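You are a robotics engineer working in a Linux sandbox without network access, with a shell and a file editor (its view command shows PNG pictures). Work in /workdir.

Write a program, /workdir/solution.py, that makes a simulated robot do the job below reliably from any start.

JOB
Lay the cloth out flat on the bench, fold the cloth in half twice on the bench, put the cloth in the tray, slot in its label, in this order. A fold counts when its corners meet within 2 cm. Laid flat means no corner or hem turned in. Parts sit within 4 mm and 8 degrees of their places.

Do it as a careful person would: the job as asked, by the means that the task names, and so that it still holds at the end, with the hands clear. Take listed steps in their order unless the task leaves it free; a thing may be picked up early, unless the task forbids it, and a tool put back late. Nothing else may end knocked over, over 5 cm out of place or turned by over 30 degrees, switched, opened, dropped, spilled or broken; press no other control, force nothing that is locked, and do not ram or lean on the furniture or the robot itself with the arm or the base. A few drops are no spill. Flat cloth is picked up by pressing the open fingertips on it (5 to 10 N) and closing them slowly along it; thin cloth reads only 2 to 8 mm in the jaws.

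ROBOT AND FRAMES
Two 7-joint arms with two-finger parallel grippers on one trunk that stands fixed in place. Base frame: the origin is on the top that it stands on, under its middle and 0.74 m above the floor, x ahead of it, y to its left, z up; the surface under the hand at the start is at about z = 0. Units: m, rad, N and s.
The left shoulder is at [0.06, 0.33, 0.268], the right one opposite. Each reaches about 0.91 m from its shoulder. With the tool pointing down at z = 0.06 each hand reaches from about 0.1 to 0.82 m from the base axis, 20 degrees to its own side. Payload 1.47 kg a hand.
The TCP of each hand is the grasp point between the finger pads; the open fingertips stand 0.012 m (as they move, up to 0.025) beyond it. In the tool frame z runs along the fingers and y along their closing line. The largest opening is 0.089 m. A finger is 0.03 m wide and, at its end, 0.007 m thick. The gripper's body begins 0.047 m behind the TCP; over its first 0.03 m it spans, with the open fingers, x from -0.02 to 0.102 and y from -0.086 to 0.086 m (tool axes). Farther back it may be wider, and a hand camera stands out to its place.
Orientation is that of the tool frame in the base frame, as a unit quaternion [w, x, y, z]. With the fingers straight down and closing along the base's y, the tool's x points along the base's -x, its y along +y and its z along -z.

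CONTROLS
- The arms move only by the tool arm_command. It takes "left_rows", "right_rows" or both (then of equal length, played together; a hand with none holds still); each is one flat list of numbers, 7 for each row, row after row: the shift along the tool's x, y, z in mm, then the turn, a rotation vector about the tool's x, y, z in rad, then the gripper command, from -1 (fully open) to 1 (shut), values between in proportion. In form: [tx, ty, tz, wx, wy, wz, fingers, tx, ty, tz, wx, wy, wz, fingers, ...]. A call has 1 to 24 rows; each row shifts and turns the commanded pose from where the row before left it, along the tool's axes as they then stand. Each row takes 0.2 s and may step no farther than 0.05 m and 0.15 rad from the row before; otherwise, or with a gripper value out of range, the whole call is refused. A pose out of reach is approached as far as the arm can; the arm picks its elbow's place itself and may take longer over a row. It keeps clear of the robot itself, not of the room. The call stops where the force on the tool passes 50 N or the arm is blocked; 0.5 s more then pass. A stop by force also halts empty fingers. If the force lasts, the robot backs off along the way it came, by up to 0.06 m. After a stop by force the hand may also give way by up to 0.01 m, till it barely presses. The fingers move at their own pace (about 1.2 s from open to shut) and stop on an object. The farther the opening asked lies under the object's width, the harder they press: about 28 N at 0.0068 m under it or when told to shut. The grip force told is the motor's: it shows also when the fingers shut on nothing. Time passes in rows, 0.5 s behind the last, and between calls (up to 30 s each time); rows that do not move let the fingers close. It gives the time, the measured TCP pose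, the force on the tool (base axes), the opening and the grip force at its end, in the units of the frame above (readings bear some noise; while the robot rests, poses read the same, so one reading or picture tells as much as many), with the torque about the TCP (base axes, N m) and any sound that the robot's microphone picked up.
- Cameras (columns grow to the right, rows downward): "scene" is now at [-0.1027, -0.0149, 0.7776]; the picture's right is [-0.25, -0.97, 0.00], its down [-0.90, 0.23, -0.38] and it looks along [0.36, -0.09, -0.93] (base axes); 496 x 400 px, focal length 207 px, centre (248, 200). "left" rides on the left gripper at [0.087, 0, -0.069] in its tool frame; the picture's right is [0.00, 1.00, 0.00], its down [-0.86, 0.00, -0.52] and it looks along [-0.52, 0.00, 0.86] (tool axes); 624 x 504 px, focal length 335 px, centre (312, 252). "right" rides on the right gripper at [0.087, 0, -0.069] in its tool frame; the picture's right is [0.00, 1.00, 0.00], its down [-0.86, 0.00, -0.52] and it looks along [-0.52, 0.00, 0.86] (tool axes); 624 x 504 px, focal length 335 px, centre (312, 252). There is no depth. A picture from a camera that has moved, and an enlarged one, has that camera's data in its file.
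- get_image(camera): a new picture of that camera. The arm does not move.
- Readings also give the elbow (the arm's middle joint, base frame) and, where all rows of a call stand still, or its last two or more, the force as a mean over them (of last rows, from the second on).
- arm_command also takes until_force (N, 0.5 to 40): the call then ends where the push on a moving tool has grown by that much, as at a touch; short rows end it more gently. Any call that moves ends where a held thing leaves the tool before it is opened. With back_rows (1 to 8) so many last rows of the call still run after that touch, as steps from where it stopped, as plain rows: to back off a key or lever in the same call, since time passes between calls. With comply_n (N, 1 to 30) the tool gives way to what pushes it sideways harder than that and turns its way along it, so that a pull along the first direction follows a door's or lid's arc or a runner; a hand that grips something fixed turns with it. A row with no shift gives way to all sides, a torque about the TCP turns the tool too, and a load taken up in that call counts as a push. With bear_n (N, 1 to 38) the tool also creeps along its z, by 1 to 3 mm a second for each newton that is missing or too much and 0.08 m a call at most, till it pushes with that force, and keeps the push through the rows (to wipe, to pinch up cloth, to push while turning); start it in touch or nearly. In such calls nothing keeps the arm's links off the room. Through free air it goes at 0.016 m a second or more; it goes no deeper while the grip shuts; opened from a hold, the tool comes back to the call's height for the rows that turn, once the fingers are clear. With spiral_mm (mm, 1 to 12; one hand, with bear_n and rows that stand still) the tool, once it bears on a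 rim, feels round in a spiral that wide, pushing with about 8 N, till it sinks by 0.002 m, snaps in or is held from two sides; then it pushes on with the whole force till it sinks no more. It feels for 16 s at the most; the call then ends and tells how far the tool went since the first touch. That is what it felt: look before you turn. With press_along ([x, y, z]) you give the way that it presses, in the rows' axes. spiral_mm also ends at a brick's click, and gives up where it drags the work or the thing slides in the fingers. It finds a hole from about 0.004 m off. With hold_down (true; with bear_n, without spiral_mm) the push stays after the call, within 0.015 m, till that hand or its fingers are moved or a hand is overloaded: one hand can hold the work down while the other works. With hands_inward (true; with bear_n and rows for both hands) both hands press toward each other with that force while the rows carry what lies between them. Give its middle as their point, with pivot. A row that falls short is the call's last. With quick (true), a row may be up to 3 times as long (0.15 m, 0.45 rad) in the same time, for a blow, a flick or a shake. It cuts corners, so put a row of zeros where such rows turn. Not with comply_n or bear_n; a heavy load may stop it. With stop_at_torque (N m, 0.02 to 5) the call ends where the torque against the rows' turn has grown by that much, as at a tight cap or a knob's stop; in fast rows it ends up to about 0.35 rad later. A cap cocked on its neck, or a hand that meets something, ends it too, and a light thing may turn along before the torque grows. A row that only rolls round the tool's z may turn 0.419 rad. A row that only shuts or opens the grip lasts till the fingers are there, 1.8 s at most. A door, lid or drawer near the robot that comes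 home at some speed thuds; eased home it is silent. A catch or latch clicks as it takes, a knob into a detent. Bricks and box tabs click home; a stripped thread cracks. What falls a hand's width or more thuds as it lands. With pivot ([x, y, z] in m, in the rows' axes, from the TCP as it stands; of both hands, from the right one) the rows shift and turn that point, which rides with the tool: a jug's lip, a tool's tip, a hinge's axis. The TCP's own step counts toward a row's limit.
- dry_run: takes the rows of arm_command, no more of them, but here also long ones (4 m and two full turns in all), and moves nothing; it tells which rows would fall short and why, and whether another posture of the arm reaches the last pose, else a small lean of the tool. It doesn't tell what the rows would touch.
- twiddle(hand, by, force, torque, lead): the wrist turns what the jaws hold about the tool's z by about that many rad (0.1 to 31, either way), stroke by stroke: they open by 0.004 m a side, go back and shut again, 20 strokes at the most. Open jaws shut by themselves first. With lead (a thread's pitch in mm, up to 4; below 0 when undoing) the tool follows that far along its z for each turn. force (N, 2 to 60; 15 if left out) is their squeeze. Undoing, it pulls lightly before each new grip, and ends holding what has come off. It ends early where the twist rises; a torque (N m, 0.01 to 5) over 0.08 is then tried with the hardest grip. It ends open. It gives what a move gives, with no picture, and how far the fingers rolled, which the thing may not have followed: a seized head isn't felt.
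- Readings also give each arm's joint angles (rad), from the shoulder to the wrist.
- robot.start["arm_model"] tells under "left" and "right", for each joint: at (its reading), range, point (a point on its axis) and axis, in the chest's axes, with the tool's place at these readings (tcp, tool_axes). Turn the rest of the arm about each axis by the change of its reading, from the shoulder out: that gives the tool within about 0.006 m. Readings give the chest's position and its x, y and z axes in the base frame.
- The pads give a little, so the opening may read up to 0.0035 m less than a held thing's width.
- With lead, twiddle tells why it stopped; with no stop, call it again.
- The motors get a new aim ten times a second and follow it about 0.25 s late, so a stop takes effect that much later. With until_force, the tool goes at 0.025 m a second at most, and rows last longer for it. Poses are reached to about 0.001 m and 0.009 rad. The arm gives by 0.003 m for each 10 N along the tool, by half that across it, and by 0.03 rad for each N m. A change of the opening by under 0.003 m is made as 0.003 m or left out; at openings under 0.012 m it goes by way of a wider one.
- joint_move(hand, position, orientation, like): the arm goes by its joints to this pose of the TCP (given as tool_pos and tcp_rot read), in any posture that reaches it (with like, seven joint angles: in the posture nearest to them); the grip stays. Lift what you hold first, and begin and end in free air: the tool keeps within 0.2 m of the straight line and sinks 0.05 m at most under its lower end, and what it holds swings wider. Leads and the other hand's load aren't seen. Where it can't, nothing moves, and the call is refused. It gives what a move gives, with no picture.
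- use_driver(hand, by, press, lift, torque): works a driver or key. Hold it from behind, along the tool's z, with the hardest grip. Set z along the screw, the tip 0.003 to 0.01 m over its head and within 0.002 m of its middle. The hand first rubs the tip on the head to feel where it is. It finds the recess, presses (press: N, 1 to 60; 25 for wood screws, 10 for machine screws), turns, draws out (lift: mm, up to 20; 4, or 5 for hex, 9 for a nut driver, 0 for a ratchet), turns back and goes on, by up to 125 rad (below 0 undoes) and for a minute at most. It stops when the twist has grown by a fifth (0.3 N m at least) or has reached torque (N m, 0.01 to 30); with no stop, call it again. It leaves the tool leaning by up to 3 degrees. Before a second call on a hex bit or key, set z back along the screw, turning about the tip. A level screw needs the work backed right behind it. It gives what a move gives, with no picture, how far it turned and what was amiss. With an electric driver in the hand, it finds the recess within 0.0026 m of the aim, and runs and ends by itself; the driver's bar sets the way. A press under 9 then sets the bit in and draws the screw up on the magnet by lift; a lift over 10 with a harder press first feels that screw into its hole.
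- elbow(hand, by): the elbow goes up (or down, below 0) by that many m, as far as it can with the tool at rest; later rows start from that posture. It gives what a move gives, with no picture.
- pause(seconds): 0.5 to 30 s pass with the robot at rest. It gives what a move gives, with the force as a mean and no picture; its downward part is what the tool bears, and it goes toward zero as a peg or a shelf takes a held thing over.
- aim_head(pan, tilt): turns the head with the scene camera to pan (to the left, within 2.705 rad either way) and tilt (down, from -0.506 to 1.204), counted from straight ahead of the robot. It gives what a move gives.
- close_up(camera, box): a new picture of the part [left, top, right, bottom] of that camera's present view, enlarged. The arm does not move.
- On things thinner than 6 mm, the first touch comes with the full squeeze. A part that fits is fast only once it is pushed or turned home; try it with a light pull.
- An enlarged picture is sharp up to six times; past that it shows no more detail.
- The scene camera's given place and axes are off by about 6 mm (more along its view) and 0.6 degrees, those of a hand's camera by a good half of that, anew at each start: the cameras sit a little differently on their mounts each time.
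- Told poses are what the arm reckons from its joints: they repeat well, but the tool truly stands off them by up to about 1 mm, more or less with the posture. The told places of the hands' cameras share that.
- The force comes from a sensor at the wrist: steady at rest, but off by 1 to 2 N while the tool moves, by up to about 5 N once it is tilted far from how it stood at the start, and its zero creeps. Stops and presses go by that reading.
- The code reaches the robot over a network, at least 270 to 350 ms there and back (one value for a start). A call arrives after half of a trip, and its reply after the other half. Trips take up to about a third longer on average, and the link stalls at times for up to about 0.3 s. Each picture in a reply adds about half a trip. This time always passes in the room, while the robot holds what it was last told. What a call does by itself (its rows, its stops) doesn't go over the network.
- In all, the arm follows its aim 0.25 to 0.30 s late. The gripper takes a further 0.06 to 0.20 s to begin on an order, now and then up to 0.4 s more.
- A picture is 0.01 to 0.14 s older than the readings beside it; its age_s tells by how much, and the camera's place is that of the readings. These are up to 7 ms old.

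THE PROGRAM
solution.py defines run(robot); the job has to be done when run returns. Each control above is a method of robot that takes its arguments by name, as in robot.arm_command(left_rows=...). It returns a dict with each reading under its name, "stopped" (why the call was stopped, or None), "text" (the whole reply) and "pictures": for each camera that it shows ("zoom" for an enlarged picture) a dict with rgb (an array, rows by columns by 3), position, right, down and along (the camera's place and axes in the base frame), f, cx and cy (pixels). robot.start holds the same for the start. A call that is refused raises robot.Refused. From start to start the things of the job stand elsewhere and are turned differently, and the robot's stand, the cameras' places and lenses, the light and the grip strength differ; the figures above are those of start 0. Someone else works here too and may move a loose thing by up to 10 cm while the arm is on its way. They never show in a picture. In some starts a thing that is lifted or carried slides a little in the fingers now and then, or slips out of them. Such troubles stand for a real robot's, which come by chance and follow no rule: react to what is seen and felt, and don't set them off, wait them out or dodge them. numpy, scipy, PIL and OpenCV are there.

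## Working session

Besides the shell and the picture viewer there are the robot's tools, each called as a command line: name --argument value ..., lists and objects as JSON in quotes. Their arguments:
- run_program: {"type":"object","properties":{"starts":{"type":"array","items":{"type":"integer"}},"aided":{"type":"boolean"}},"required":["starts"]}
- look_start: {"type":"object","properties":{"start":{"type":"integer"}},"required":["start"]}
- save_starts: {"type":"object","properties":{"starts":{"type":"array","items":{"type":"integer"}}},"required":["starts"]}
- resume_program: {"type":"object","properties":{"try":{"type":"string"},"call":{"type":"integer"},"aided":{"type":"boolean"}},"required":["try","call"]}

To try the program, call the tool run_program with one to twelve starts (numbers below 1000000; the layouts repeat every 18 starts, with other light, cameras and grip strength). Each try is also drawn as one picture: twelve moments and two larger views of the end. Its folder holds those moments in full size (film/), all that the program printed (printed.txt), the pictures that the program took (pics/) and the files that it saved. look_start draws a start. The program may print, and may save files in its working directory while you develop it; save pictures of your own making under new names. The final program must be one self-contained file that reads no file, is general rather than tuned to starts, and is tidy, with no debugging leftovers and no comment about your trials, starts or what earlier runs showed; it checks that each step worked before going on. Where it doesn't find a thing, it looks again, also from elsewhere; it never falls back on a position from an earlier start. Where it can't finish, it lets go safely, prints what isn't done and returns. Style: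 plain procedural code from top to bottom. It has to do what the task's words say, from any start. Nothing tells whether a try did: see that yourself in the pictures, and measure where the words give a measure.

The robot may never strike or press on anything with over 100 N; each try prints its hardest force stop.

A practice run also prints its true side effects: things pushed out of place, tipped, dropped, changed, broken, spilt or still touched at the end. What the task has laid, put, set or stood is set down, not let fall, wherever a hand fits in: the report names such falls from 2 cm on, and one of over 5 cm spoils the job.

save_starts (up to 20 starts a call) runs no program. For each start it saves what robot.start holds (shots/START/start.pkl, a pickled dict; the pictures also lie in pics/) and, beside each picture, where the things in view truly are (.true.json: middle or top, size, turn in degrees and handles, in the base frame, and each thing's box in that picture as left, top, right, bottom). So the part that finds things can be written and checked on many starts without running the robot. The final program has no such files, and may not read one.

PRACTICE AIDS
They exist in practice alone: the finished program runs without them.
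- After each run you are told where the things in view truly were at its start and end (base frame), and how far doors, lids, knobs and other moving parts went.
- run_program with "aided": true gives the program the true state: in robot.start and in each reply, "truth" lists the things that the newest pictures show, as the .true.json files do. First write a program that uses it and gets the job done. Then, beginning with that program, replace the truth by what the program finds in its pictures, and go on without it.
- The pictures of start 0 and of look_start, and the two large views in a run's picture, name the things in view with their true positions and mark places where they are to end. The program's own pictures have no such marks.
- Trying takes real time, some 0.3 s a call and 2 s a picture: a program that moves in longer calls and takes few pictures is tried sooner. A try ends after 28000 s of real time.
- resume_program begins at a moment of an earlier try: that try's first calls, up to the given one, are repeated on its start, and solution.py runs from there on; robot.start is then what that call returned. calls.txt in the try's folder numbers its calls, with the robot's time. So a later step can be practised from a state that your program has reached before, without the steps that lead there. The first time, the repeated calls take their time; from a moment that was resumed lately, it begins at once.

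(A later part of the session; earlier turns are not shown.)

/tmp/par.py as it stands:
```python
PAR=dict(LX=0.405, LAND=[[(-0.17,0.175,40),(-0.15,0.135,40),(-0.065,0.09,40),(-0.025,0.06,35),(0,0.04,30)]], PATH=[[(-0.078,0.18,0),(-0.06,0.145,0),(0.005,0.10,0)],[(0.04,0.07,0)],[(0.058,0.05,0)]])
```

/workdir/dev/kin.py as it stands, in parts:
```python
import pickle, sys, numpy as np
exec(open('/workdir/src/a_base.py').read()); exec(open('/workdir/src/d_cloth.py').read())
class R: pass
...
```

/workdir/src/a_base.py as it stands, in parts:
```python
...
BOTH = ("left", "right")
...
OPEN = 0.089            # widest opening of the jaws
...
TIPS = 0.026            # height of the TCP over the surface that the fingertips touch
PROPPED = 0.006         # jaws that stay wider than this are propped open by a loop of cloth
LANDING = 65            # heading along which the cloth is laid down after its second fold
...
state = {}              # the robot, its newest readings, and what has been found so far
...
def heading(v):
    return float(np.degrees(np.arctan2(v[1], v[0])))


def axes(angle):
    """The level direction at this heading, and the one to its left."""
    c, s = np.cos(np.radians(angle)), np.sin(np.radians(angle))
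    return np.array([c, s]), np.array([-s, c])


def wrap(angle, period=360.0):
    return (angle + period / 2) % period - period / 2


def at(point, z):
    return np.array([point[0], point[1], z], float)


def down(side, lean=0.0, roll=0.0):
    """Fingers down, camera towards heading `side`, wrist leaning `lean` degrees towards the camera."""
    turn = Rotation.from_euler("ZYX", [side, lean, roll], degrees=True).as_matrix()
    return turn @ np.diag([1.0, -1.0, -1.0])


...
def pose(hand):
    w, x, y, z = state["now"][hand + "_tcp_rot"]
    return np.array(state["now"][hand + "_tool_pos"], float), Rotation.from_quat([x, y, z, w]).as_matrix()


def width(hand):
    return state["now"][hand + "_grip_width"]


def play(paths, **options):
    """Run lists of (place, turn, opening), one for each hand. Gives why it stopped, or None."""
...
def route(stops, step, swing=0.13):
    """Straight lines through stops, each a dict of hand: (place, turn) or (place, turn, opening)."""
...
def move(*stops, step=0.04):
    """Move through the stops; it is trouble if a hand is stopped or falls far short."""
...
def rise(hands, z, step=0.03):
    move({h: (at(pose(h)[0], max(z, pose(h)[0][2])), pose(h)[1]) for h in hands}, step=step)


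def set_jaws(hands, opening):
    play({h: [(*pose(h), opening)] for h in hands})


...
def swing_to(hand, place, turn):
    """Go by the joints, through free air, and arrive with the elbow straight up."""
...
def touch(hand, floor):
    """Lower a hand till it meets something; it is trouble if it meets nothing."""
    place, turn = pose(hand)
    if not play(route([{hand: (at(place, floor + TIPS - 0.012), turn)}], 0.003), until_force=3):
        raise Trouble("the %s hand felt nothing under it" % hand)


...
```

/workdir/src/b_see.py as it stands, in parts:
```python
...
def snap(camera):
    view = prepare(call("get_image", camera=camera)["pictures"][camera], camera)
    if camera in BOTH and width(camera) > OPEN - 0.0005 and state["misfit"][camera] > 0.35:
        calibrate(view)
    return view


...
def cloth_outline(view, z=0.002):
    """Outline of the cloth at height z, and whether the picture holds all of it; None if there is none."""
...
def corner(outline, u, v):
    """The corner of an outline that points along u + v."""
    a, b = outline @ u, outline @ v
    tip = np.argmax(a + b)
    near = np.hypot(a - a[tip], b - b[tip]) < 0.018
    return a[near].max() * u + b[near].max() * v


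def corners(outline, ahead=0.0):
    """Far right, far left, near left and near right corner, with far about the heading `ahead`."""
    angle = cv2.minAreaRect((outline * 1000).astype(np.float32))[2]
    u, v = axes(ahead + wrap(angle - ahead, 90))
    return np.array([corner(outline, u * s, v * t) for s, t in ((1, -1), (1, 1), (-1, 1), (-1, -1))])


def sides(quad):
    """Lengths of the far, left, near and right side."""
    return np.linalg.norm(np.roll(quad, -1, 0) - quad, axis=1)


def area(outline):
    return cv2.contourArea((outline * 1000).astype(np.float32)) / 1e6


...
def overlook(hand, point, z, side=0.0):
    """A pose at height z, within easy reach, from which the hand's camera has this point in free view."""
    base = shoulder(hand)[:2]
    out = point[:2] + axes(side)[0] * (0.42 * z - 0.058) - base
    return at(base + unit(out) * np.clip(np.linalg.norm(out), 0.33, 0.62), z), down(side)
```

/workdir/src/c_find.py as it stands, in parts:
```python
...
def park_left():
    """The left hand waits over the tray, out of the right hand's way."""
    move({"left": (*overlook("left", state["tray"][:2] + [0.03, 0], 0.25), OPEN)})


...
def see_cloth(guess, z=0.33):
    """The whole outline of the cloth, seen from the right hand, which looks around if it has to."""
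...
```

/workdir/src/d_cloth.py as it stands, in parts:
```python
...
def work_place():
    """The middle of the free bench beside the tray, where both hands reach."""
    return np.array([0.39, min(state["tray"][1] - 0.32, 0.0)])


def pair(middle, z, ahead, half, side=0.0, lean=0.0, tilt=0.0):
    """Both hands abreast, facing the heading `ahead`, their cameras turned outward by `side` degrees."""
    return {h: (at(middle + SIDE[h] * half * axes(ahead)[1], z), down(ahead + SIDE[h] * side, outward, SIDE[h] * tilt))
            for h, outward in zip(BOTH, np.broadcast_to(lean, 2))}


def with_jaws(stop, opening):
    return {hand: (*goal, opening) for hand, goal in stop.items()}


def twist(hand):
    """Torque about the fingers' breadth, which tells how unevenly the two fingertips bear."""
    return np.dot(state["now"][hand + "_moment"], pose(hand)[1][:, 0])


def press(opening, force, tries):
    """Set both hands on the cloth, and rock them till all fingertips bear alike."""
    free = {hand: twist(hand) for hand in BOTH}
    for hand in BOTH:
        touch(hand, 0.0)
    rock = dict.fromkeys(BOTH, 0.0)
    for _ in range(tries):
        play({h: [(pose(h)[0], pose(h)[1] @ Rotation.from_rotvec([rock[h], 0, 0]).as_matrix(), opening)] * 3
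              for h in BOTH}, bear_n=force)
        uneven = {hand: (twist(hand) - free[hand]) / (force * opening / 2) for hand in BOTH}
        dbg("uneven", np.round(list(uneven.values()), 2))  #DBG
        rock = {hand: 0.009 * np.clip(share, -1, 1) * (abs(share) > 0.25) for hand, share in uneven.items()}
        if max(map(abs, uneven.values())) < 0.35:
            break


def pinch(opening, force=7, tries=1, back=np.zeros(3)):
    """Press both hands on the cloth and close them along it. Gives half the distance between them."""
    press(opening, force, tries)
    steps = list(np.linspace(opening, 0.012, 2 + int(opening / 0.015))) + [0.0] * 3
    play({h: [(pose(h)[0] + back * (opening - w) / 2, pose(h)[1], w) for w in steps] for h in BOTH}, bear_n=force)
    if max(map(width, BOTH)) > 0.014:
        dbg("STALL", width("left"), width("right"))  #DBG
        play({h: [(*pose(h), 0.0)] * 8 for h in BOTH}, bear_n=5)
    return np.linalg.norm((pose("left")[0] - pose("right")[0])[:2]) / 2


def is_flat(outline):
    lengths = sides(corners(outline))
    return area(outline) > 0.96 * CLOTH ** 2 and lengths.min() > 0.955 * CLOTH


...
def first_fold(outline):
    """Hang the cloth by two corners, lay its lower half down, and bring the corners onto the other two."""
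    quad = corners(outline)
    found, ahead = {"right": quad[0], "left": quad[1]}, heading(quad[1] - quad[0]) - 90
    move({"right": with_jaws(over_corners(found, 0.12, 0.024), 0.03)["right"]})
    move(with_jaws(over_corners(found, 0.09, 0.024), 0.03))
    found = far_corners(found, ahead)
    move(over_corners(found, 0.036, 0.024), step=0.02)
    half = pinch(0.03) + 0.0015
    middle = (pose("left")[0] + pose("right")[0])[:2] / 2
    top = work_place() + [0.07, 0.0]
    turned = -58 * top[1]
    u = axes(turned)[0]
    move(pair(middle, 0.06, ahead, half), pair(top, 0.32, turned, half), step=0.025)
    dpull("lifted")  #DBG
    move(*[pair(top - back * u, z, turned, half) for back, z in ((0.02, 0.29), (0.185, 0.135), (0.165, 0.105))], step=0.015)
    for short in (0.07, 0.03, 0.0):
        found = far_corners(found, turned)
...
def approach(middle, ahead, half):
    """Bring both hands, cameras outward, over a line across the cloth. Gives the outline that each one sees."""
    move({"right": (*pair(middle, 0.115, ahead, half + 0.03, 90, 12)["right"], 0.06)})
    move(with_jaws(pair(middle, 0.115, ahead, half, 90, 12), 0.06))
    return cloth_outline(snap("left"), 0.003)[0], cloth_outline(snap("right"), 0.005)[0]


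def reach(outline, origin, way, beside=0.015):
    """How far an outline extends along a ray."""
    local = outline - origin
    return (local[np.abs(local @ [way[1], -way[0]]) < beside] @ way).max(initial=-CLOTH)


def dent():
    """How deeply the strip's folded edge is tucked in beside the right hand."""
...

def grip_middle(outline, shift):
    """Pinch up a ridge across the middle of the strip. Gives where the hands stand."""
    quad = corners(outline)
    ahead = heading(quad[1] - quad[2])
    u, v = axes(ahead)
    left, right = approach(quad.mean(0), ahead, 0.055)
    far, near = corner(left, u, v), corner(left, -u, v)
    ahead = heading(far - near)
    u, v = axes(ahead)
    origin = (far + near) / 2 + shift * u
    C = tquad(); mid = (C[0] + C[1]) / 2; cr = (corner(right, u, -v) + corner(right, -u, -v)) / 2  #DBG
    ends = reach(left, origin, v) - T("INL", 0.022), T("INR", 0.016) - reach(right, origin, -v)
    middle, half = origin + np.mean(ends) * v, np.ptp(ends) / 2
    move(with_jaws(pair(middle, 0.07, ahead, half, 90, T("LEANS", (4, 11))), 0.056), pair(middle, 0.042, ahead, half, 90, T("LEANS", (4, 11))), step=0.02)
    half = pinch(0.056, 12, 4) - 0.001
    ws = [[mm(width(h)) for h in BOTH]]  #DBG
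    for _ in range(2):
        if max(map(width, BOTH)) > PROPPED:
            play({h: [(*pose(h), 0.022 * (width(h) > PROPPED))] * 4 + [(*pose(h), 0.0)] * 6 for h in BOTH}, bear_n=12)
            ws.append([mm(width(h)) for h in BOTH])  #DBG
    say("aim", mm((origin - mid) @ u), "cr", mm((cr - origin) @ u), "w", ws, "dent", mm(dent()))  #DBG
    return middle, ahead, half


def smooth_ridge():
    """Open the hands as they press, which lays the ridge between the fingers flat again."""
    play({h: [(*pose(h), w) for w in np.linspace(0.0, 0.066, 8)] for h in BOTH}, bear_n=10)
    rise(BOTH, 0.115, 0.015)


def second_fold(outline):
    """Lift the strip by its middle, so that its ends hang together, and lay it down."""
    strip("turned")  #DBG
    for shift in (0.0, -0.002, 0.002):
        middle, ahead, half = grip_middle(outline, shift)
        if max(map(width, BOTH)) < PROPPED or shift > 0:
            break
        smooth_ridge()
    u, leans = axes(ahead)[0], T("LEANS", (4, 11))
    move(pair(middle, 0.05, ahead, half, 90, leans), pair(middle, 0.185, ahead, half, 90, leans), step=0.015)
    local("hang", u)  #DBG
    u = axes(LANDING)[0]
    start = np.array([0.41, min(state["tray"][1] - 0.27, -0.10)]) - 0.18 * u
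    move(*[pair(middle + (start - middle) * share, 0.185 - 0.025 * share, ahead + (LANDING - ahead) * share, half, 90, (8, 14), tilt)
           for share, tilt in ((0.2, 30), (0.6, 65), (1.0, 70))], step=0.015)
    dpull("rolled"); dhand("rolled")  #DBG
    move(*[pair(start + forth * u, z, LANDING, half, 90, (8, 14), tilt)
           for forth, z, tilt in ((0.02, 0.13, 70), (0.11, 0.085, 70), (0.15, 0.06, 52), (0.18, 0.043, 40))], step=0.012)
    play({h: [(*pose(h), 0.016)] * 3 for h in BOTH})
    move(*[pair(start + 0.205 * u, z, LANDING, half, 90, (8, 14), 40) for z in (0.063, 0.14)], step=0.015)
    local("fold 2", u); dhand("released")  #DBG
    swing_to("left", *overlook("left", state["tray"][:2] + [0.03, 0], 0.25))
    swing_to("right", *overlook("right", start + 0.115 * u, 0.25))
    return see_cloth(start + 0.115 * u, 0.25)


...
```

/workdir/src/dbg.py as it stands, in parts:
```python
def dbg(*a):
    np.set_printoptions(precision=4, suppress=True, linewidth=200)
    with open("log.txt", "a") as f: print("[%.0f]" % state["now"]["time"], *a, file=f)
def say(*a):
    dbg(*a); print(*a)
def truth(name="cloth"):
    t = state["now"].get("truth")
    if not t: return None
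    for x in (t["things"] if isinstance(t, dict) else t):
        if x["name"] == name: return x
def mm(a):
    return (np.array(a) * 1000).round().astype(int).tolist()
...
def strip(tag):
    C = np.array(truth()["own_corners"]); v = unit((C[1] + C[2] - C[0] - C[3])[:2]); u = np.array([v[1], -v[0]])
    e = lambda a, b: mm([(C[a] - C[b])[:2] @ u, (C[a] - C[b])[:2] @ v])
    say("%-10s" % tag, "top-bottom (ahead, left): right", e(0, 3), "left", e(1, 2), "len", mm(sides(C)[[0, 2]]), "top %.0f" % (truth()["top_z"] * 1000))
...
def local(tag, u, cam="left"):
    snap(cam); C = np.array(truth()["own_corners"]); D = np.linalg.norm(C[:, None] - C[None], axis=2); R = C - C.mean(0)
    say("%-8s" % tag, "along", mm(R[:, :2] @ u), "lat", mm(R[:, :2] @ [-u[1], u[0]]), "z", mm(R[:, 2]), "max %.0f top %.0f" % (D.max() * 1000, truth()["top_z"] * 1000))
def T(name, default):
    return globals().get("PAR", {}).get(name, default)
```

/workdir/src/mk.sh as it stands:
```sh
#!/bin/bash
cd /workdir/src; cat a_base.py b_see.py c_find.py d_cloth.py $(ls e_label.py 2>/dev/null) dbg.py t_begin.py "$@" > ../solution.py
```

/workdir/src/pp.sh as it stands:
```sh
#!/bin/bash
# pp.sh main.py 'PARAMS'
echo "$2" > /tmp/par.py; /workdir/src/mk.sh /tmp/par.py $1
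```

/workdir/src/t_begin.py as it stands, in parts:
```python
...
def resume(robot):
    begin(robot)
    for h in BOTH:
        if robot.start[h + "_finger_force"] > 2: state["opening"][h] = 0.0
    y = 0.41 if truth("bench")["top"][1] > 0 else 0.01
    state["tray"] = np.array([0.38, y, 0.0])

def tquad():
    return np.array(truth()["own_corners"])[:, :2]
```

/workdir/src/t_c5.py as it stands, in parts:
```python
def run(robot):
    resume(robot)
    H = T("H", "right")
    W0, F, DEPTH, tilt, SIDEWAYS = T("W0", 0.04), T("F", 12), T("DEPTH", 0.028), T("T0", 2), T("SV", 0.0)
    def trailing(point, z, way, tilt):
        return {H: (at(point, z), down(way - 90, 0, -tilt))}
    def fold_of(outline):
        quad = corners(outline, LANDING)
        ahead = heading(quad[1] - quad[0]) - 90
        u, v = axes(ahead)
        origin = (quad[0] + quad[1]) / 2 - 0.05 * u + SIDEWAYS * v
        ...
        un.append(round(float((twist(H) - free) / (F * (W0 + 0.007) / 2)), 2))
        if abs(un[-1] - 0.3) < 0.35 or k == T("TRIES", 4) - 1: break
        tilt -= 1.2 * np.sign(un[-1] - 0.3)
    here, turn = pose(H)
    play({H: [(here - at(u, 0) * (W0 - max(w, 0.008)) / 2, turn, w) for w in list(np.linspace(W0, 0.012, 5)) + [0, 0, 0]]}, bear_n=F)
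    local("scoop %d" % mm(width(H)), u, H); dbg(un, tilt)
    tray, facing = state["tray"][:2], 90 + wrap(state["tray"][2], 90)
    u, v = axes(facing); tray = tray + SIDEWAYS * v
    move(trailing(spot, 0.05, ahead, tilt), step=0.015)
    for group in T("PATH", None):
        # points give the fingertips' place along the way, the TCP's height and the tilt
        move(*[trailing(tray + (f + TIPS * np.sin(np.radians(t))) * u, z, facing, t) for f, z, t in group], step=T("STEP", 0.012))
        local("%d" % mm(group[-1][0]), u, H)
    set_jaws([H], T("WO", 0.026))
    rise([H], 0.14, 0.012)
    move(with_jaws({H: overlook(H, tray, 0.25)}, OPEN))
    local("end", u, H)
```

View /workdir/pics/m.png

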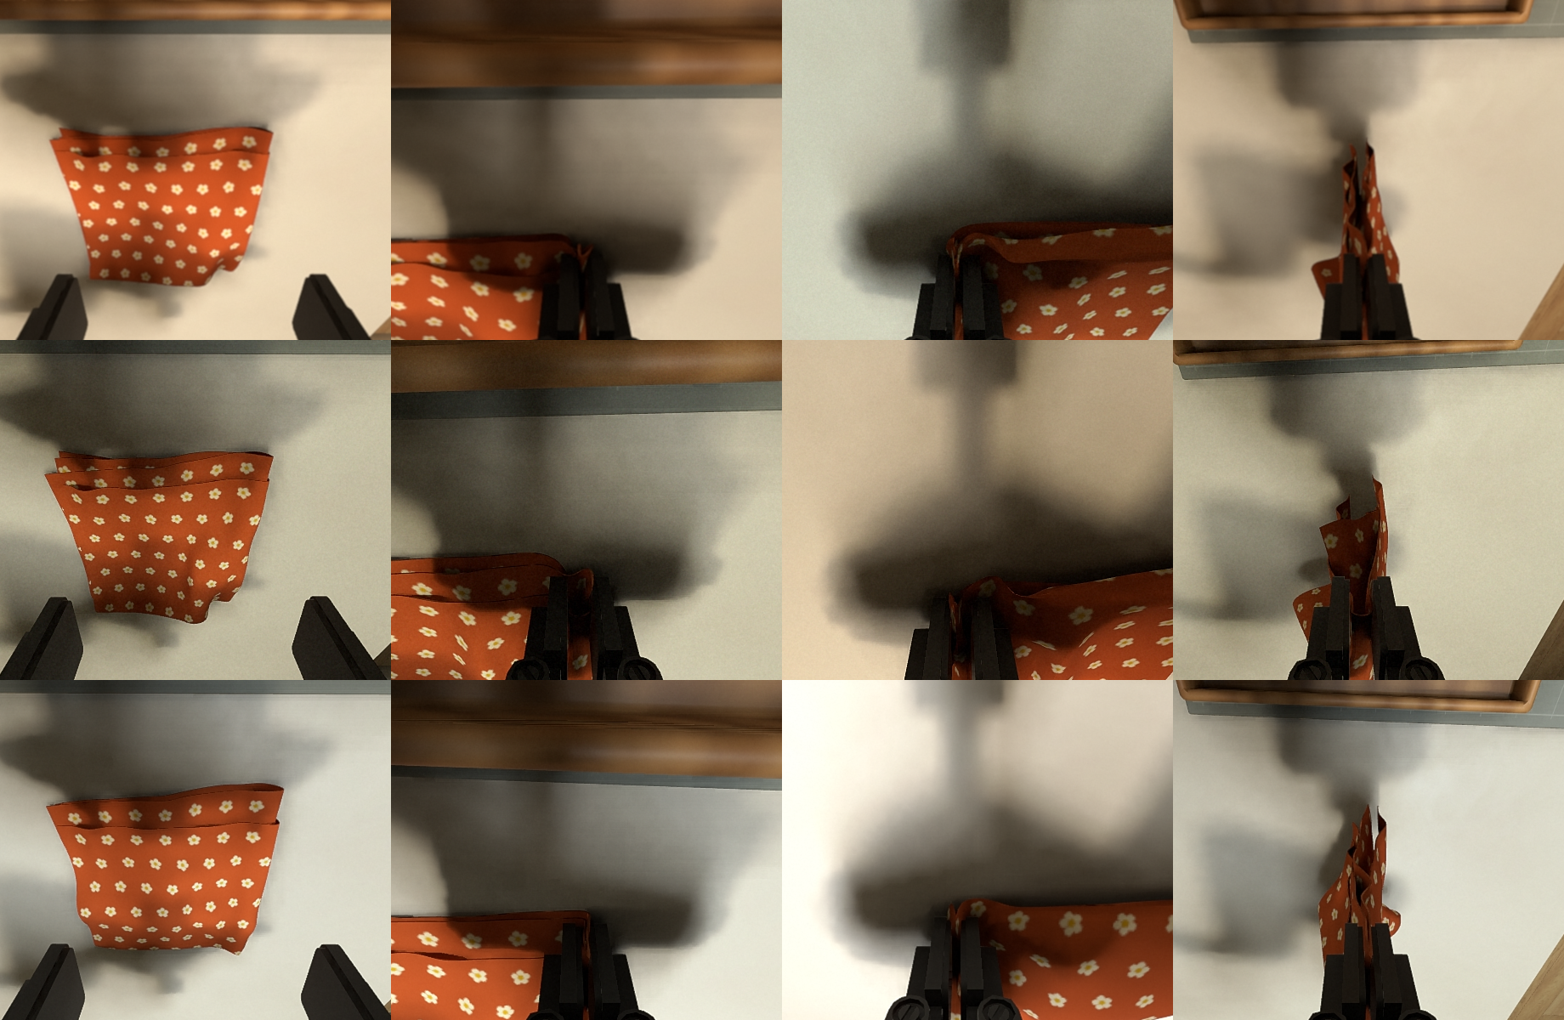

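```bash
cd /workdir/src; python3 - <<'EOF'
s=open('t_c5.py').read()
s=s.replace('''    move(trailing(spot, 0.05, ahead, tilt), step=0.015)
''','''    tip = pose(H)[0][:2] - TIPS * np.sin(np.radians(tilt)) * axes(ahead)[0]; d = axes(ahead)[0]
    def tips_at(back, z, t): return trailing(tip + (TIPS * np.sin(np.radians(t)) - back) * d, z, ahead, t)
    if T("RE", None):
        z, t, back, opening = T("RE", None)
        move(tips_at(0.003, z + 0.004, t), step=0.012)
        local("tilted", d, H)
        play({H: [(*pose(H), opening)] * 3})
        local("opened", d, H)
        play(route([tips_at(0.003 + back, z + 0.004 - back * T("DOWN", 0.3), t)], 0.005))
        set_jaws([H], 0.0)
        local("closed %d" % mm(width(H)), d, H)
    else:
        move(tips_at(0, 0.05, tilt), step=0.015)
''').replace('T("H", "right")','T("H", "left")')
s=s.replace('''    set_jaws([H], T("WO", 0.026))
''','''    set_jaws([H], T("WO", 0.026))
    move({H: (pose(H)[0] + at(0.015 * u, 0.025), pose(H)[1])}, step=0.012)
''')
open('t_c7.py','w').write(s)
EOF
./pp.sh t_c7.py 'PAR=dict(RE=(0.045,40,0.01,0.018), PATH=[[(-0.17,0.085,30)],[(-0.03,0.09,30)],[(0.025,0.075,25),(0.055,0.055,20)]])'
```

```text
(no output)
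```

resume_program --try "115_start41" --call 67 --aided true

```text
start 41: the program ran to its end; ended at 194 s after 28 calls; force stops 0; side effects: none; picture: runs/143_start41/film.png
truly, at the start (base frame, m): cloth middle [0.219, -0.745, 0.006], its own corners [[0.356, -0.848, 0.003], [0.357, -0.639, 0.005], [0.068, -0.665, 0.001], [0.081, -0.803, 0.001]], 60% lying open; bench top [0.225, -0.22, 0.0], turned 90.0 degrees; tray top [0.38, 0.01, 0.014], turned 90.0 degrees; label card middle [0.55, -0.03, 0.035], turned 90.0 degrees; tray middle [0.38, 0.01, 0.037], turned 90.0 degrees; fabric project board middle [0.42, 0.01, 0.012], turned 90.0 degrees
truly, at the end (base frame, m): cloth middle [0.38, 0.016, 0.018], its own corners [[0.309, -0.065, 0.015], [0.31, -0.04, 0.018], [0.307, -0.057, 0.018], [0.316, -0.058, 0.016]], 26% lying open; bench top [0.225, -0.22, 0.0], turned 90.0 degrees; tray top [0.38, 0.01, 0.014], turned 90.0 degrees; label card middle [0.55, -0.03, 0.035], turned 90.0 degrees; tray middle [0.38, 0.01, 0.037], turned 90.0 degrees; fabric project board middle [0.42, 0.01, 0.012], turned 90.0 degrees
packet   along [0, 4, -3, -1] lat [3, -2, 4, -5] z [-1, 2, 1, -1] max 10 top 22
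scoop 7  along [0, 4, -3, -1] lat [3, -3, 4, -4] z [-1, 2, 1, -1] max 10 top 30
tilted   along [-3, 9, -3, -4] lat [2, -2, 4, -5] z [-1, 2, 1, -1] max 14 top 34
opened   along [-3, 9, -3, -3] lat [2, -1, 5, -5] z [-1, 2, 1, -1] max 14 top 31
closed 3 along [-3, 9, -3, -3] lat [1, -1, 5, -5] z [-1, 2, 1, -1] max 13 top 44
-170     along [-3, 8, -3, -3] lat [2, -1, 4, -5] z [-2, 1, 1, -2] max 12 top 84
-30      along [-2, 5, -4, 1] lat [1, 0, 4, -5] z [-12, 16, 0, -6] max 29 top 88
55       along [-10, 15, -2, -2] lat [2, 1, 4, -6] z [-2, 1, 1, -1] max 25 top 54
end      along [-10, 15, -2, -3] lat [2, 1, 4, -6] z [-2, 1, 1, -1] max 25 top 37
```

resume_program --try "115_start45" --call 66 --aided true

```text
start 45: the program ran to its end; ended at 202 s after 28 calls; force stops 0; side effects: none; picture: runs/144_start45/film.png
truly, at the start (base frame, m): cloth middle [0.208, -0.737, 0.006], its own corners [[0.337, -0.85, 0.003], [0.354, -0.642, 0.005], [0.063, -0.646, 0.001], [0.066, -0.785, 0.001]], 60% lying open; bench top [0.225, -0.22, 0.0], turned 90.0 degrees; tray top [0.38, 0.01, 0.014], turned 90.0 degrees; label card middle [0.55, -0.03, 0.035], turned 90.0 degrees; tray middle [0.38, 0.01, 0.037], turned 90.0 degrees; fabric project board middle [0.42, 0.01, 0.012], turned 90.0 degrees
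truly, at the end (base frame, m): cloth middle [0.388, 0.016, 0.019], its own corners [[0.312, -0.066, 0.015], [0.326, -0.046, 0.018], [0.325, -0.06, 0.018], [0.324, -0.057, 0.016]], 26% lying open; bench top [0.225, -0.22, 0.0], turned 90.0 degrees; tray top [0.38, 0.01, 0.014], turned 90.0 degrees; label card middle [0.55, -0.03, 0.035], turned 90.0 degrees; tray middle [0.38, 0.01, 0.037], turned 90.0 degrees; fabric project board middle [0.42, 0.01, 0.012], turned 90.0 degrees
packet   along [-2, 4, -3, 0] lat [5, -6, 1, 0] z [-2, 2, 0, 0] max 13 top 28
scoop 3  along [-2, 5, -3, 0] lat [5, -6, 1, 0] z [-2, 2, 0, 0] max 14 top 37
tilted   along [-4, 7, -2, 0] lat [5, -4, 0, -1] z [-2, 2, 0, 0] max 15 top 39
opened   along [-4, 7, -2, 0] lat [5, -4, 0, -1] z [-2, 2, 0, 0] max 15 top 34
closed 3 along [-4, 7, -3, 0] lat [5, -4, 0, -1] z [-2, 2, 0, 0] max 15 top 43
-170     along [-5, 8, -3, 0] lat [5, -4, -1, -1] z [-2, 1, 1, -1] max 16 top 81
-30      along [0, 1, -4, 3] lat [9, -5, -2, -2] z [-12, 16, -1, -1] max 31 top 87
55       along [-9, 11, -3, 0] lat [10, -5, -3, -2] z [-2, 1, 1, -1] max 25 top 51
end      along [-9, 11, -3, 0] lat [10, -4, -3, -2] z [-2, 1, 1, -1] max 25 top 47
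```

```bash
cd /workdir; cat > dev/grid.py <<'EOF'
import sys, glob
from PIL import Image
# grid.py cols crop(l,t,r,b) scale run:slice ...
cols=int(sys.argv[1]); box=eval(sys.argv[2]); sc=float(sys.argv[3]); ims=[]
for a in sys.argv[4:]:
    r,sl=a.split("@"); f=sorted(glob.glob("/workdir/runs/%s*/pics/*.png"%r)); f=eval("f[%s]"%sl)
    ims+=[Image.open(x).convert("RGB").resize((624,504)).crop(box) for x in (f if isinstance(f,list) else [f])]
w,h=ims[0].size; W=Image.new("RGB",(w*cols,h*((len(ims)+cols-1)//cols)))
for i,m in enumerate(ims): W.paste(m,(w*(i%cols),h*(i//cols)))
W.resize((int(W.width*sc),int(W.height*sc)),Image.LANCZOS).save("/workdir/pics/m.png")
EOF
python3 dev/grid.py 5 "(170,100,530,440)" 0.85 143@-8:-3 144@-8:-3
```

```text
(no output)
```

View /workdir/pics/m.png

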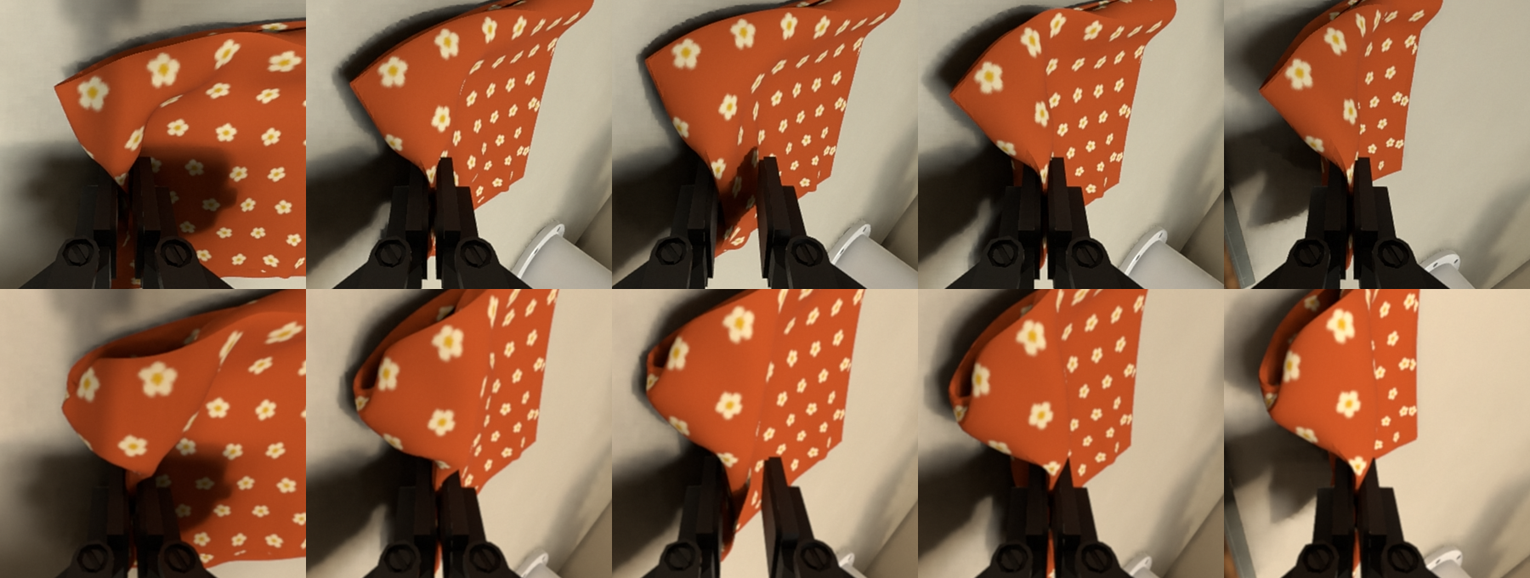

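```bash
cd /workdir/src; python3 - <<'EOF'
s=open('t_c7.py').read()
s=s.replace('''        z, t, back, opening = T("RE", None)
        move(tips_at(0.003, z + 0.004, t), step=0.012)
''','''        z, t, back, opening = T("RE", None)
        move(tips_at(T("B0", 0.013), z + 0.004, t), step=0.012)
''').replace('''        local("opened", d, H)
        play(route([tips_at(0.003 + back''','''        play(route([tips_at(T("B0", 0.013) + back''')
open('t_c7.py','w').write(s)
EOF
./pp.sh t_c7.py 'PAR=dict(RE=(0.042,40,0.01,0.018), PATH=[[(-0.23,0.12,30),(-0.2,0.185,20)],[(-0.07,0.185,20)],[(-0.055,0.14,20),(0.005,0.095,20)],[(0.035,0.07,20),(0.055,0.055,20)]])'
```

```text
(no output)
```

resume_program --try "115_start41" --call 67 --aided true

```text
start 41: the program ran to its end; ended at 200 s after 29 calls; force stops 0; side effects: none; picture: runs/145_start41/film.png
truly, at the start (base frame, m): cloth middle [0.219, -0.745, 0.006], its own corners [[0.356, -0.848, 0.003], [0.357, -0.639, 0.005], [0.068, -0.665, 0.001], [0.081, -0.803, 0.001]], 60% lying open; bench top [0.225, -0.22, 0.0], turned 90.0 degrees; tray top [0.38, 0.01, 0.014], turned 90.0 degrees; label card middle [0.55, -0.03, 0.035], turned 90.0 degrees; tray middle [0.38, 0.01, 0.037], turned 90.0 degrees; fabric project board middle [0.42, 0.01, 0.012], turned 90.0 degrees
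truly, at the end (base frame, m): cloth middle [0.388, 0.015, 0.022], its own corners [[0.315, -0.05, 0.015], [0.321, -0.049, 0.018], [0.32, -0.058, 0.016], [0.327, -0.056, 0.016]], 24% lying open; bench top [0.225, -0.22, 0.0], turned 90.0 degrees; tray top [0.38, 0.01, 0.014], turned 90.0 degrees; label card middle [0.55, -0.03, 0.035], turned 90.0 degrees; tray middle [0.38, 0.01, 0.037], turned 90.0 degrees; fabric project board middle [0.42, 0.01, 0.012], turned 90.0 degrees
packet   along [0, 4, -3, -1] lat [3, -2, 4, -5] z [-1, 2, 1, -1] max 10 top 22
scoop 10 along [0, 4, -3, -1] lat [2, -2, 5, -4] z [-1, 2, 1, -1] max 10 top 27
tilted   along [-1, 5, -4, 0] lat [3, -3, 4, -4] z [-1, 2, 1, -1] max 11 top 30
closed 2 along [-1, 5, -4, 0] lat [3, -3, 4, -4] z [-1, 2, 1, -1] max 11 top 40
-200     along [4, -1, -2, -1] lat [7, -2, 1, -6] z [-7, 15, -5, -3] max 24 top 181
-70      along [11, -4, -18, 10] lat [6, -1, -3, -2] z [-10, 13, 4, -5] max 33 top 182
5        along [6, -1, -2, -2] lat [6, -4, 2, -4] z [-1, 1, 0, -1] max 13 top 90
55       along [3, 5, -5, -2] lat [7, -1, 1, -7] z [-2, 1, 1, -1] max 14 top 52
end      along [3, 4, -5, -3] lat [6, 0, 1, -6] z [-1, 2, 0, 0] max 13 top 42
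```

resume_program --try "115_start45" --call 66 --aided true

```text
start 45: the program ran to its end; ended at 205 s after 29 calls; force stops 0; side effects: none; picture: runs/146_start45/film.png
truly, at the start (base frame, m): cloth middle [0.208, -0.737, 0.006], its own corners [[0.337, -0.85, 0.003], [0.354, -0.642, 0.005], [0.063, -0.646, 0.001], [0.066, -0.785, 0.001]], 60% lying open; bench top [0.225, -0.22, 0.0], turned 90.0 degrees; tray top [0.38, 0.01, 0.014], turned 90.0 degrees; label card middle [0.55, -0.03, 0.035], turned 90.0 degrees; tray middle [0.38, 0.01, 0.037], turned 90.0 degrees; fabric project board middle [0.42, 0.01, 0.012], turned 90.0 degrees
truly, at the end (base frame, m): cloth middle [0.387, 0.018, 0.02], its own corners [[0.303, -0.053, 0.015], [0.327, -0.046, 0.018], [0.327, -0.06, 0.019], [0.324, -0.054, 0.016]], 26% lying open; bench top [0.225, -0.22, 0.0], turned 90.0 degrees; tray top [0.38, 0.01, 0.014], turned 90.0 degrees; label card middle [0.55, -0.03, 0.035], turned 90.0 degrees; tray middle [0.38, 0.01, 0.037], turned 90.0 degrees; fabric project board middle [0.42, 0.01, 0.012], turned 90.0 degrees
packet   along [-2, 4, -3, 0] lat [5, -6, 1, 0] z [-2, 2, 0, 0] max 13 top 28
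scoop 4  along [-2, 5, -3, 0] lat [5, -6, 1, 0] z [-2, 1, 1, -1] max 13 top 32
tilted   along [-3, 5, -2, 0] lat [5, -6, 0, 0] z [-2, 2, 0, 0] max 14 top 35
closed 3 along [-2, 5, -3, 0] lat [5, -6, 1, 0] z [-2, 2, 0, 0] max 14 top 42
-200     along [8, -4, -5, 2] lat [18, -7, -8, -4] z [-8, 14, -4, -1] max 35 top 183
-70      along [4, -1, -4, 1] lat [20, -8, -9, -4] z [-7, 13, -4, -2] max 34 top 183
5        along [2, 4, -5, -1] lat [19, -10, -6, -4] z [-1, 2, 1, -1] max 28 top 92
55       along [0, 7, -6, -1] lat [17, -7, -7, -4] z [-2, 1, 2, -1] max 25 top 53
end      along [0, 7, -7, -1] lat [17, -7, -7, -4] z [-2, 1, 2, -1] max 25 top 47
```

```bash
cd /workdir/src; python3 - <<'EOF'
s=open('d_cloth.py').read()
a=s.index('def grip_middle'); b=s.index('def smooth_ridge')
s=s[:a]+'''def grip_middle(outline, shift):
    """Pinch up a ridge across the middle of the strip. Gives where the hands stand."""
    quad = corners(outline)
    ahead = heading(quad[1] - quad[2])
    u, v = axes(ahead)
    left, right = approach(quad.mean(0), ahead, 0.055)
    far, near = corner(left, u, v), corner(left, -u, v)
    ahead = heading(far - near)
    u, v = axes(ahead)
    origin = (far + near) / 2
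    C = tquad(); mid = (C[0] + C[1]) / 2; cr = (corner(right, u, -v) + corner(right, -u, -v)) / 2  #DBG
    ends = (origin + (reach(left, origin, v) - T("INL", 0.022)) * v + (shift + T("SL", -0.001)) * u,
            origin - (reach(right, origin, -v) - T("INR", 0.016)) * v + (shift + T("SR", 0.003)) * u)
    middle, half, ahead = np.mean(ends, 0), np.linalg.norm(ends[0] - ends[1]) / 2, heading(ends[0] - ends[1]) - 90
    move(with_jaws(pair(middle, 0.07, ahead, half, 90, T("LEANS", (4, 11))), 0.056), pair(middle, 0.042, ahead, half, 90, T("LEANS", (4, 11))), step=0.02)
    half = pinch(0.056, 12, 4) - 0.001
    ws = [[mm(width(h)) for h in BOTH]]  #DBG
    for _ in range(2):
        if max(map(width, BOTH)) > PROPPED:
            play({h: [(*pose(h), 0.022 * (width(h) > PROPPED))] * 4 + [(*pose(h), 0.0)] * 6 for h in BOTH}, bear_n=12)
            ws.append([mm(width(h)) for h in BOTH])  #DBG
    say("aim", mm((origin - mid) @ u), "cr", mm((cr - origin) @ u), "w", ws, "dent", mm(dent()))  #DBG
    return middle, ahead, half


'''+s[b:]
a=s.index('    u = axes(LANDING)[0]\n    start ='); 
s=s[:a]+'''    u, tilt = axes(LANDING)[0], T("LT", 42)
    end = np.array([0.41, min(state["tray"][1] - 0.27, -0.10)])
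    start = end - 0.16 * u
    move(*[pair(middle + (start - middle) * share, 0.185 - 0.01 * share, ahead + (LANDING - ahead) * share, half, 90, (8, 14), tilt * part)
           for share, part in ((0.2, 0.6), (0.6, 1.0), (1.0, 1.0))], step=0.015)
    move(*[pair(end - short * u, z, LANDING, half, 90, (8, 14), tilt)
           for short, z in ((0.145, 0.135), (0.06, 0.09), (0.022, 0.06), (0.0, 0.044))], step=0.012)
    play({h: [(*pose(h), 0.016)] * 3 for h in BOTH})
    move(*[pair(end + 0.025 * u, z, LANDING, half, 90, (8, 14), tilt) for z in (0.063, 0.14)], step=0.015)
    local("fold 2", u)  #DBG
    swing_to("left", *overlook("left", state["tray"][:2] + [0.03, 0], 0.25))
    swing_to("right", *overlook("right", end - 0.065 * u, 0.25))
    return see_cloth(end - 0.065 * u, 0.25)


def trailing(tips, z, way, tilt):
    """The left hand, its jaws closing along the heading `way` and its wrist tilted that way, over a place for its tips."""
    return {"left": (at(tips + TIPS * np.sin(np.radians(tilt)) * axes(way)[0], z), down(way - 90, 0, -tilt))}


def fold_edge(outline):
    """The middle of the packet's folded edge, and the heading that this edge faces."""
    quad = corners(outline, LANDING)
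    dbg("packet", mm(sides(quad)), "%.4f" % area(outline))  #DBG
    ahead = heading(quad[1] - quad[0]) - 90
    u, v = axes(ahead)
    origin = (quad[0] + quad[1]) / 2 - 0.05 * u + T("SV", 0.0) * v
    return origin + reach(outline, origin, u) * u, ahead


def put_in_tray(outline):
    """Scoop the packet up by its fold, and draw it over the rim with its end trailing."""
    edge, ahead = fold_edge(outline)
    move({"right": overlook("right", work_place() - [0.0, 0.22], 0.28)})
    move(with_jaws(trailing(edge - 0.045 * axes(ahead)[0], 0.15, ahead, 0), OPEN))
    edge, ahead = fold_edge(cloth_outline(snap("left"), 0.006)[0])
    u, opening = axes(ahead)[0], 0.04
    spot = edge + (opening / 2 - T("DEPTH", 0.028)) * u
    move(with_jaws(trailing(spot, 0.07, ahead, 2.5), opening), trailing(spot, 0.05, ahead, 2.5), step=0.02)
    pinch(["left"], opening, 12, 3, at(-u, 0))
    local("scoop %d" % mm(width("left")), u)  #DBG
    tray, facing = state["tray"][:2], 90 + wrap(state["tray"][2], 90)
    u, v = axes(facing)
    move(trailing(spot - 0.02 * u, 0.05, ahead, 0), *[trailing(tray + forth * u + T("SV", 0.0) * v, z, facing, tilt) for forth, z, tilt in T("PATH", (
        (-0.17, 0.125, -20), (-0.03, 0.135, -30), (-0.015, 0.11, -25), (0.033, 0.075, -10), (0.055, 0.05, 0)))], step=0.012)
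    set_jaws(["left"], 0.026)
    rise(["left"], 0.12, 0.012)
    park_left()
    local("in tray", u)  #DBG
'''
s=s.replace('''def press(opening, force, tries):
    """Set both hands on the cloth, and rock them till all fingertips bear alike."""
    free = {hand: twist(hand) for hand in BOTH}
    for hand in BOTH:
        touch(hand, 0.0)
    rock = dict.fromkeys(BOTH, 0.0)''','''def press(hands, opening, force, tries):
    """Set the hands on the cloth, and rock them till all fingertips bear alike."""
    free = {hand: twist(hand) for hand in hands}
    for hand in hands:
        touch(hand, 0.0)
    rock = dict.fromkeys(hands, 0.0)''').replace('''              for h in BOTH}, bear_n=force)
        uneven = {hand: (twist(hand) - free[hand]) / (force * opening / 2) for hand in BOTH}''','''              for h in hands}, bear_n=force)
        uneven = {hand: (twist(hand) - free[hand]) / (force * opening / 2) for hand in hands}''')
a=s.index('def pinch('); b=s.index('def is_flat')
s=s[:a]+'''def pinch(hands, opening, force=7, tries=1, back=np.zeros(3)):
    """Press the hands on the cloth and close them along it. With `back`, the finger on that side stays put."""
    press(hands, opening, force, tries)
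    steps = list(np.linspace(opening, 0.012, 2 + int(opening / 0.015))) + [0.0] * 3
    play({h: [(pose(h)[0] + back * (opening - max(w, 0.008)) / 2, pose(h)[1], w) for w in steps] for h in hands}, bear_n=force)
    if max(map(width, hands)) > 0.014:
        dbg("STALL", width("left"), width("right"))  #DBG
        play({h: [(*pose(h), 0.0)] * 8 for h in hands}, bear_n=5)


def half_apart():
    return np.linalg.norm((pose("left")[0] - pose("right")[0])[:2]) / 2


'''+s[b:]
s=s.replace('    half = pinch(0.03) + 0.0015\n','    pinch(BOTH, 0.03)\n    half = half_apart() + 0.0015\n').replace('    half = pinch(0.056, 12, 4) - 0.001\n','    pinch(BOTH, 0.056, 12, 4)\n    half = half_apart() - 0.001\n')
open('d_cloth.py','w').write(s)
s=open('dbg.py').read()
s=s.replace('''"max %.0f top %.0f" % (D.max() * 1000, truth()["top_z"] * 1000))
def T''','''"rot %.0f max %.0f top %.0f" % ((R[0] - R[1] + R[3] - R[2])[:2] @ [-u[1], u[0]] * 500, D.max() * 1000, truth()["top_z"] * 1000))
def T''')
open('dbg.py','w').write(s)
EOF
cat > t_g.py <<'EOF'

def run(robot):
    resume(robot)
    snap("left")
    outline = second_fold(see_cloth(work_place() + [0.02, 0.06], 0.28))
    if T("TRAY", 1): put_in_tray(outline)
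EOF
./pp.sh t_g.py 'PAR=dict()'
```

```text
(no output)
```

resume_program --try "115_start44" --call 45 --aided true

```text
start 44: the program ran to its end; ended at 195 s after 44 calls; force stops 0; side effects: none; picture: runs/147_start44/film.png
truly, at the start (base frame, m): cloth middle [0.24, -0.714, 0.006], its own corners [[0.379, -0.815, 0.003], [0.378, -0.607, 0.005], [0.088, -0.636, 0.001], [0.103, -0.774, 0.001]], 59% lying open; bench top [0.225, -0.22, 0.0], turned 90.0 degrees; tray top [0.38, 0.01, 0.014], turned 90.0 degrees; label card middle [0.55, -0.03, 0.035], turned 90.0 degrees
truly, at the end (base frame, m): cloth middle [0.385, 0.014, 0.018], its own corners [[0.306, -0.051, 0.015], [0.314, -0.047, 0.018], [0.306, -0.055, 0.017], [0.314, -0.053, 0.016]], 26% lying open; bench top [0.225, -0.22, 0.0], turned 90.0 degrees; tray top [0.38, 0.01, 0.014], turned 90.0 degrees; label card middle [0.55, -0.03, 0.035], turned 90.0 degrees; tray middle [0.38, 0.01, 0.037], turned 90.0 degrees; fabric project board middle [0.42, 0.01, 0.012], turned 90.0 degrees
turned     top-bottom (ahead, left): right [5, -7] left [-6, -2] len [293, 288] top 14
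aim -1 cr 4 w [[4, 7], [4, 3]] dent [3, 3]
hang     along [6, -6, -5, 5] lat [2, -3, 6, -4] z [1, 0, -4, 2] rot -3 max 16 top 174
fold 2   along [5, -1, -6, 2] lat [1, 0, 6, -7] z [-1, 1, 0, 0] rot -6 max 16 top 32
scoop 9  along [5, -1, -5, 1] lat [0, 0, 7, -8] z [0, 2, 0, 0] rot -7 max 16 top 29
in tray  along [1, 4, -4, -2] lat [4, -4, 4, -4] z [-2, 1, 1, -1] rot -0 max 11 top 37
```

```bash
cd /workdir/src; ./pp.sh t_g.py 'PAR=dict(SL=-0.0005, SR=0.0025)'
```

```text
(no output)
```

resume_program --try "115_start42" --call 45 --aided true

```text
start 42: the program ran to its end; ended at 194 s after 43 calls; force stops 0; side effects: none; picture: runs/148_start42/film.png
truly, at the start (base frame, m): cloth middle [0.229, -0.733, 0.006], its own corners [[0.345, -0.859, 0.003], [0.385, -0.655, 0.005], [0.096, -0.626, 0.001], [0.083, -0.764, 0.001]], 60% lying open; bench top [0.225, -0.22, 0.0], turned 90.0 degrees; tray top [0.38, 0.01, 0.014], turned 90.0 degrees; label card middle [0.55, -0.03, 0.035], turned 90.0 degrees; tray middle [0.38, 0.01, 0.037], turned 90.0 degrees; fabric project board middle [0.42, 0.01, 0.012], turned 90.0 degrees
truly, at the end (base frame, m): cloth middle [0.388, 0.011, 0.018], its own corners [[0.312, -0.054, 0.015], [0.325, -0.056, 0.018], [0.316, -0.068, 0.015], [0.315, -0.056, 0.015]], 26% lying open; bench top [0.225, -0.22, 0.0], turned 90.0 degrees; tray top [0.38, 0.01, 0.014], turned 90.0 degrees; label card middle [0.55, -0.03, 0.035], turned 90.0 degrees; tray middle [0.38, 0.01, 0.037], turned 90.0 degrees; fabric project board middle [0.42, 0.01, 0.012], turned 90.0 degrees
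turned     top-bottom (ahead, left): right [4, -4] left [-9, -5] len [292, 293] top 14
aim -3 cr 6 w [[3, 8], [3, 3]] dent [3, 3]
hang     along [2, 0, -4, 1] lat [6, -16, 5, 6] z [2, 2, -5, 2] rot 11 max 22 top 174
fold 2   along [6, 0, -7, 1] lat [5, -11, 3, 2] z [-1, 3, -1, -1] rot 8 max 17 top 22
scoop 7  along [5, 0, -7, 1] lat [5, -11, 3, 2] z [-1, 3, -1, -1] rot 8 max 17 top 32
in tray  along [4, 2, -10, 2] lat [5, -8, 1, 2] z [-1, 2, -1, -1] rot 7 max 15 top 41
```

resume_program --try "115_start45" --call 45 --aided true

```text
start 45: the program ran to its end; ended at 197 s after 42 calls; force stops 0; side effects: none; picture: runs/149_start45/film.png
truly, at the start (base frame, m): cloth middle [0.208, -0.737, 0.006], its own corners [[0.337, -0.85, 0.003], [0.354, -0.642, 0.005], [0.063, -0.646, 0.001], [0.066, -0.785, 0.001]], 60% lying open; bench top [0.225, -0.22, 0.0], turned 90.0 degrees; tray top [0.38, 0.01, 0.014], turned 90.0 degrees; label card middle [0.55, -0.03, 0.035], turned 90.0 degrees; tray middle [0.38, 0.01, 0.037], turned 90.0 degrees; fabric project board middle [0.42, 0.01, 0.012], turned 90.0 degrees
truly, at the end (base frame, m): cloth middle [0.378, 0.011, 0.018], its own corners [[0.299, -0.053, 0.015], [0.305, -0.048, 0.018], [0.301, -0.061, 0.017], [0.309, -0.057, 0.015]], 26% lying open; bench top [0.225, -0.22, 0.0], turned 90.0 degrees; tray top [0.38, 0.01, 0.014], turned 90.0 degrees; label card middle [0.55, -0.03, 0.035], turned 90.0 degrees; tray middle [0.38, 0.01, 0.037], turned 90.0 degrees; fabric project board middle [0.42, 0.01, 0.012], turned 90.0 degrees
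turned     top-bottom (ahead, left): right [9, -3] left [-6, -4] len [290, 291] top 14
aim -2 cr 1 w [[4, 4]] dent [4, 3]
hang     along [3, -2, -2, 2] lat [1, -3, 6, -5] z [1, 2, -4, 2] rot -4 max 13 top 178
fold 2   along [3, 0, -6, 2] lat [1, -1, 6, -6] z [-1, 1, 0, -1] rot -5 max 14 top 20
scoop 3  along [3, 2, -6, 1] lat [1, -1, 7, -7] z [-1, 1, 0, -1] rot -6 max 15 top 21
in tray  along [2, 7, -6, -2] lat [5, -2, 3, -6] z [-1, 2, 1, -1] rot -1 max 14 top 35
```

resume_program --try "115_start40" --call 45 --aided true

```text
start 40: the program ran to its end; ended at 225 s after 59 calls; force stops 0; side effects: none; picture: runs/150_start40/film.png
truly, at the start (base frame, m): cloth middle [0.213, -0.71, 0.006], its own corners [[0.334, -0.832, 0.003], [0.365, -0.625, 0.005], [0.075, -0.61, 0.001], [0.068, -0.747, 0.001]], 59% lying open; bench top [0.225, -0.22, 0.0], turned 90.0 degrees; tray top [0.38, 0.01, 0.014], turned 90.0 degrees; label card middle [0.55, -0.03, 0.035], turned 90.0 degrees; fabric project board middle [0.42, 0.01, 0.012], turned 90.0 degrees; tray middle [0.38, 0.01, 0.037], turned 90.0 degrees
truly, at the end (base frame, m): cloth middle [0.381, 0.006, 0.017], its own corners [[0.312, -0.066, 0.015], [0.316, -0.052, 0.018], [0.31, -0.07, 0.016], [0.313, -0.069, 0.015]], 26% lying open; bench top [0.225, -0.22, 0.0], turned 90.0 degrees; tray top [0.38, 0.01, 0.014], turned 90.0 degrees; label card middle [0.55, -0.03, 0.035], turned 90.0 degrees; tray middle [0.38, 0.01, 0.037], turned 90.0 degrees; fabric project board middle [0.42, 0.01, 0.012], turned 90.0 degrees
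turned     top-bottom (ahead, left): right [2, 3] left [-9, -13] len [282, 298] top 14
aim -5 cr 12 w [[4, 8], [4, 8], [4, 8]] dent [6, 4]
aim -3 cr 10 w [[3, 6], [3, 3]] dent [5, 5]
hang     along [10, -4, -6, 0] lat [1, -7, 4, 3] z [3, 4, -5, -1] rot 3 max 18 top 178
fold 2   along [5, 2, -6, -1] lat [2, -7, 5, 1] z [-1, 4, -1, -1] rot 3 max 15 top 23
scoop 4  along [4, 4, -6, -1] lat [2, -7, 4, 1] z [-1, 4, -1, -1] rot 3 max 16 top 23
in tray  along [-2, 12, -6, -5] lat [1, -3, 3, 0] z [-1, 2, 0, -1] rot 0 max 19 top 37
```

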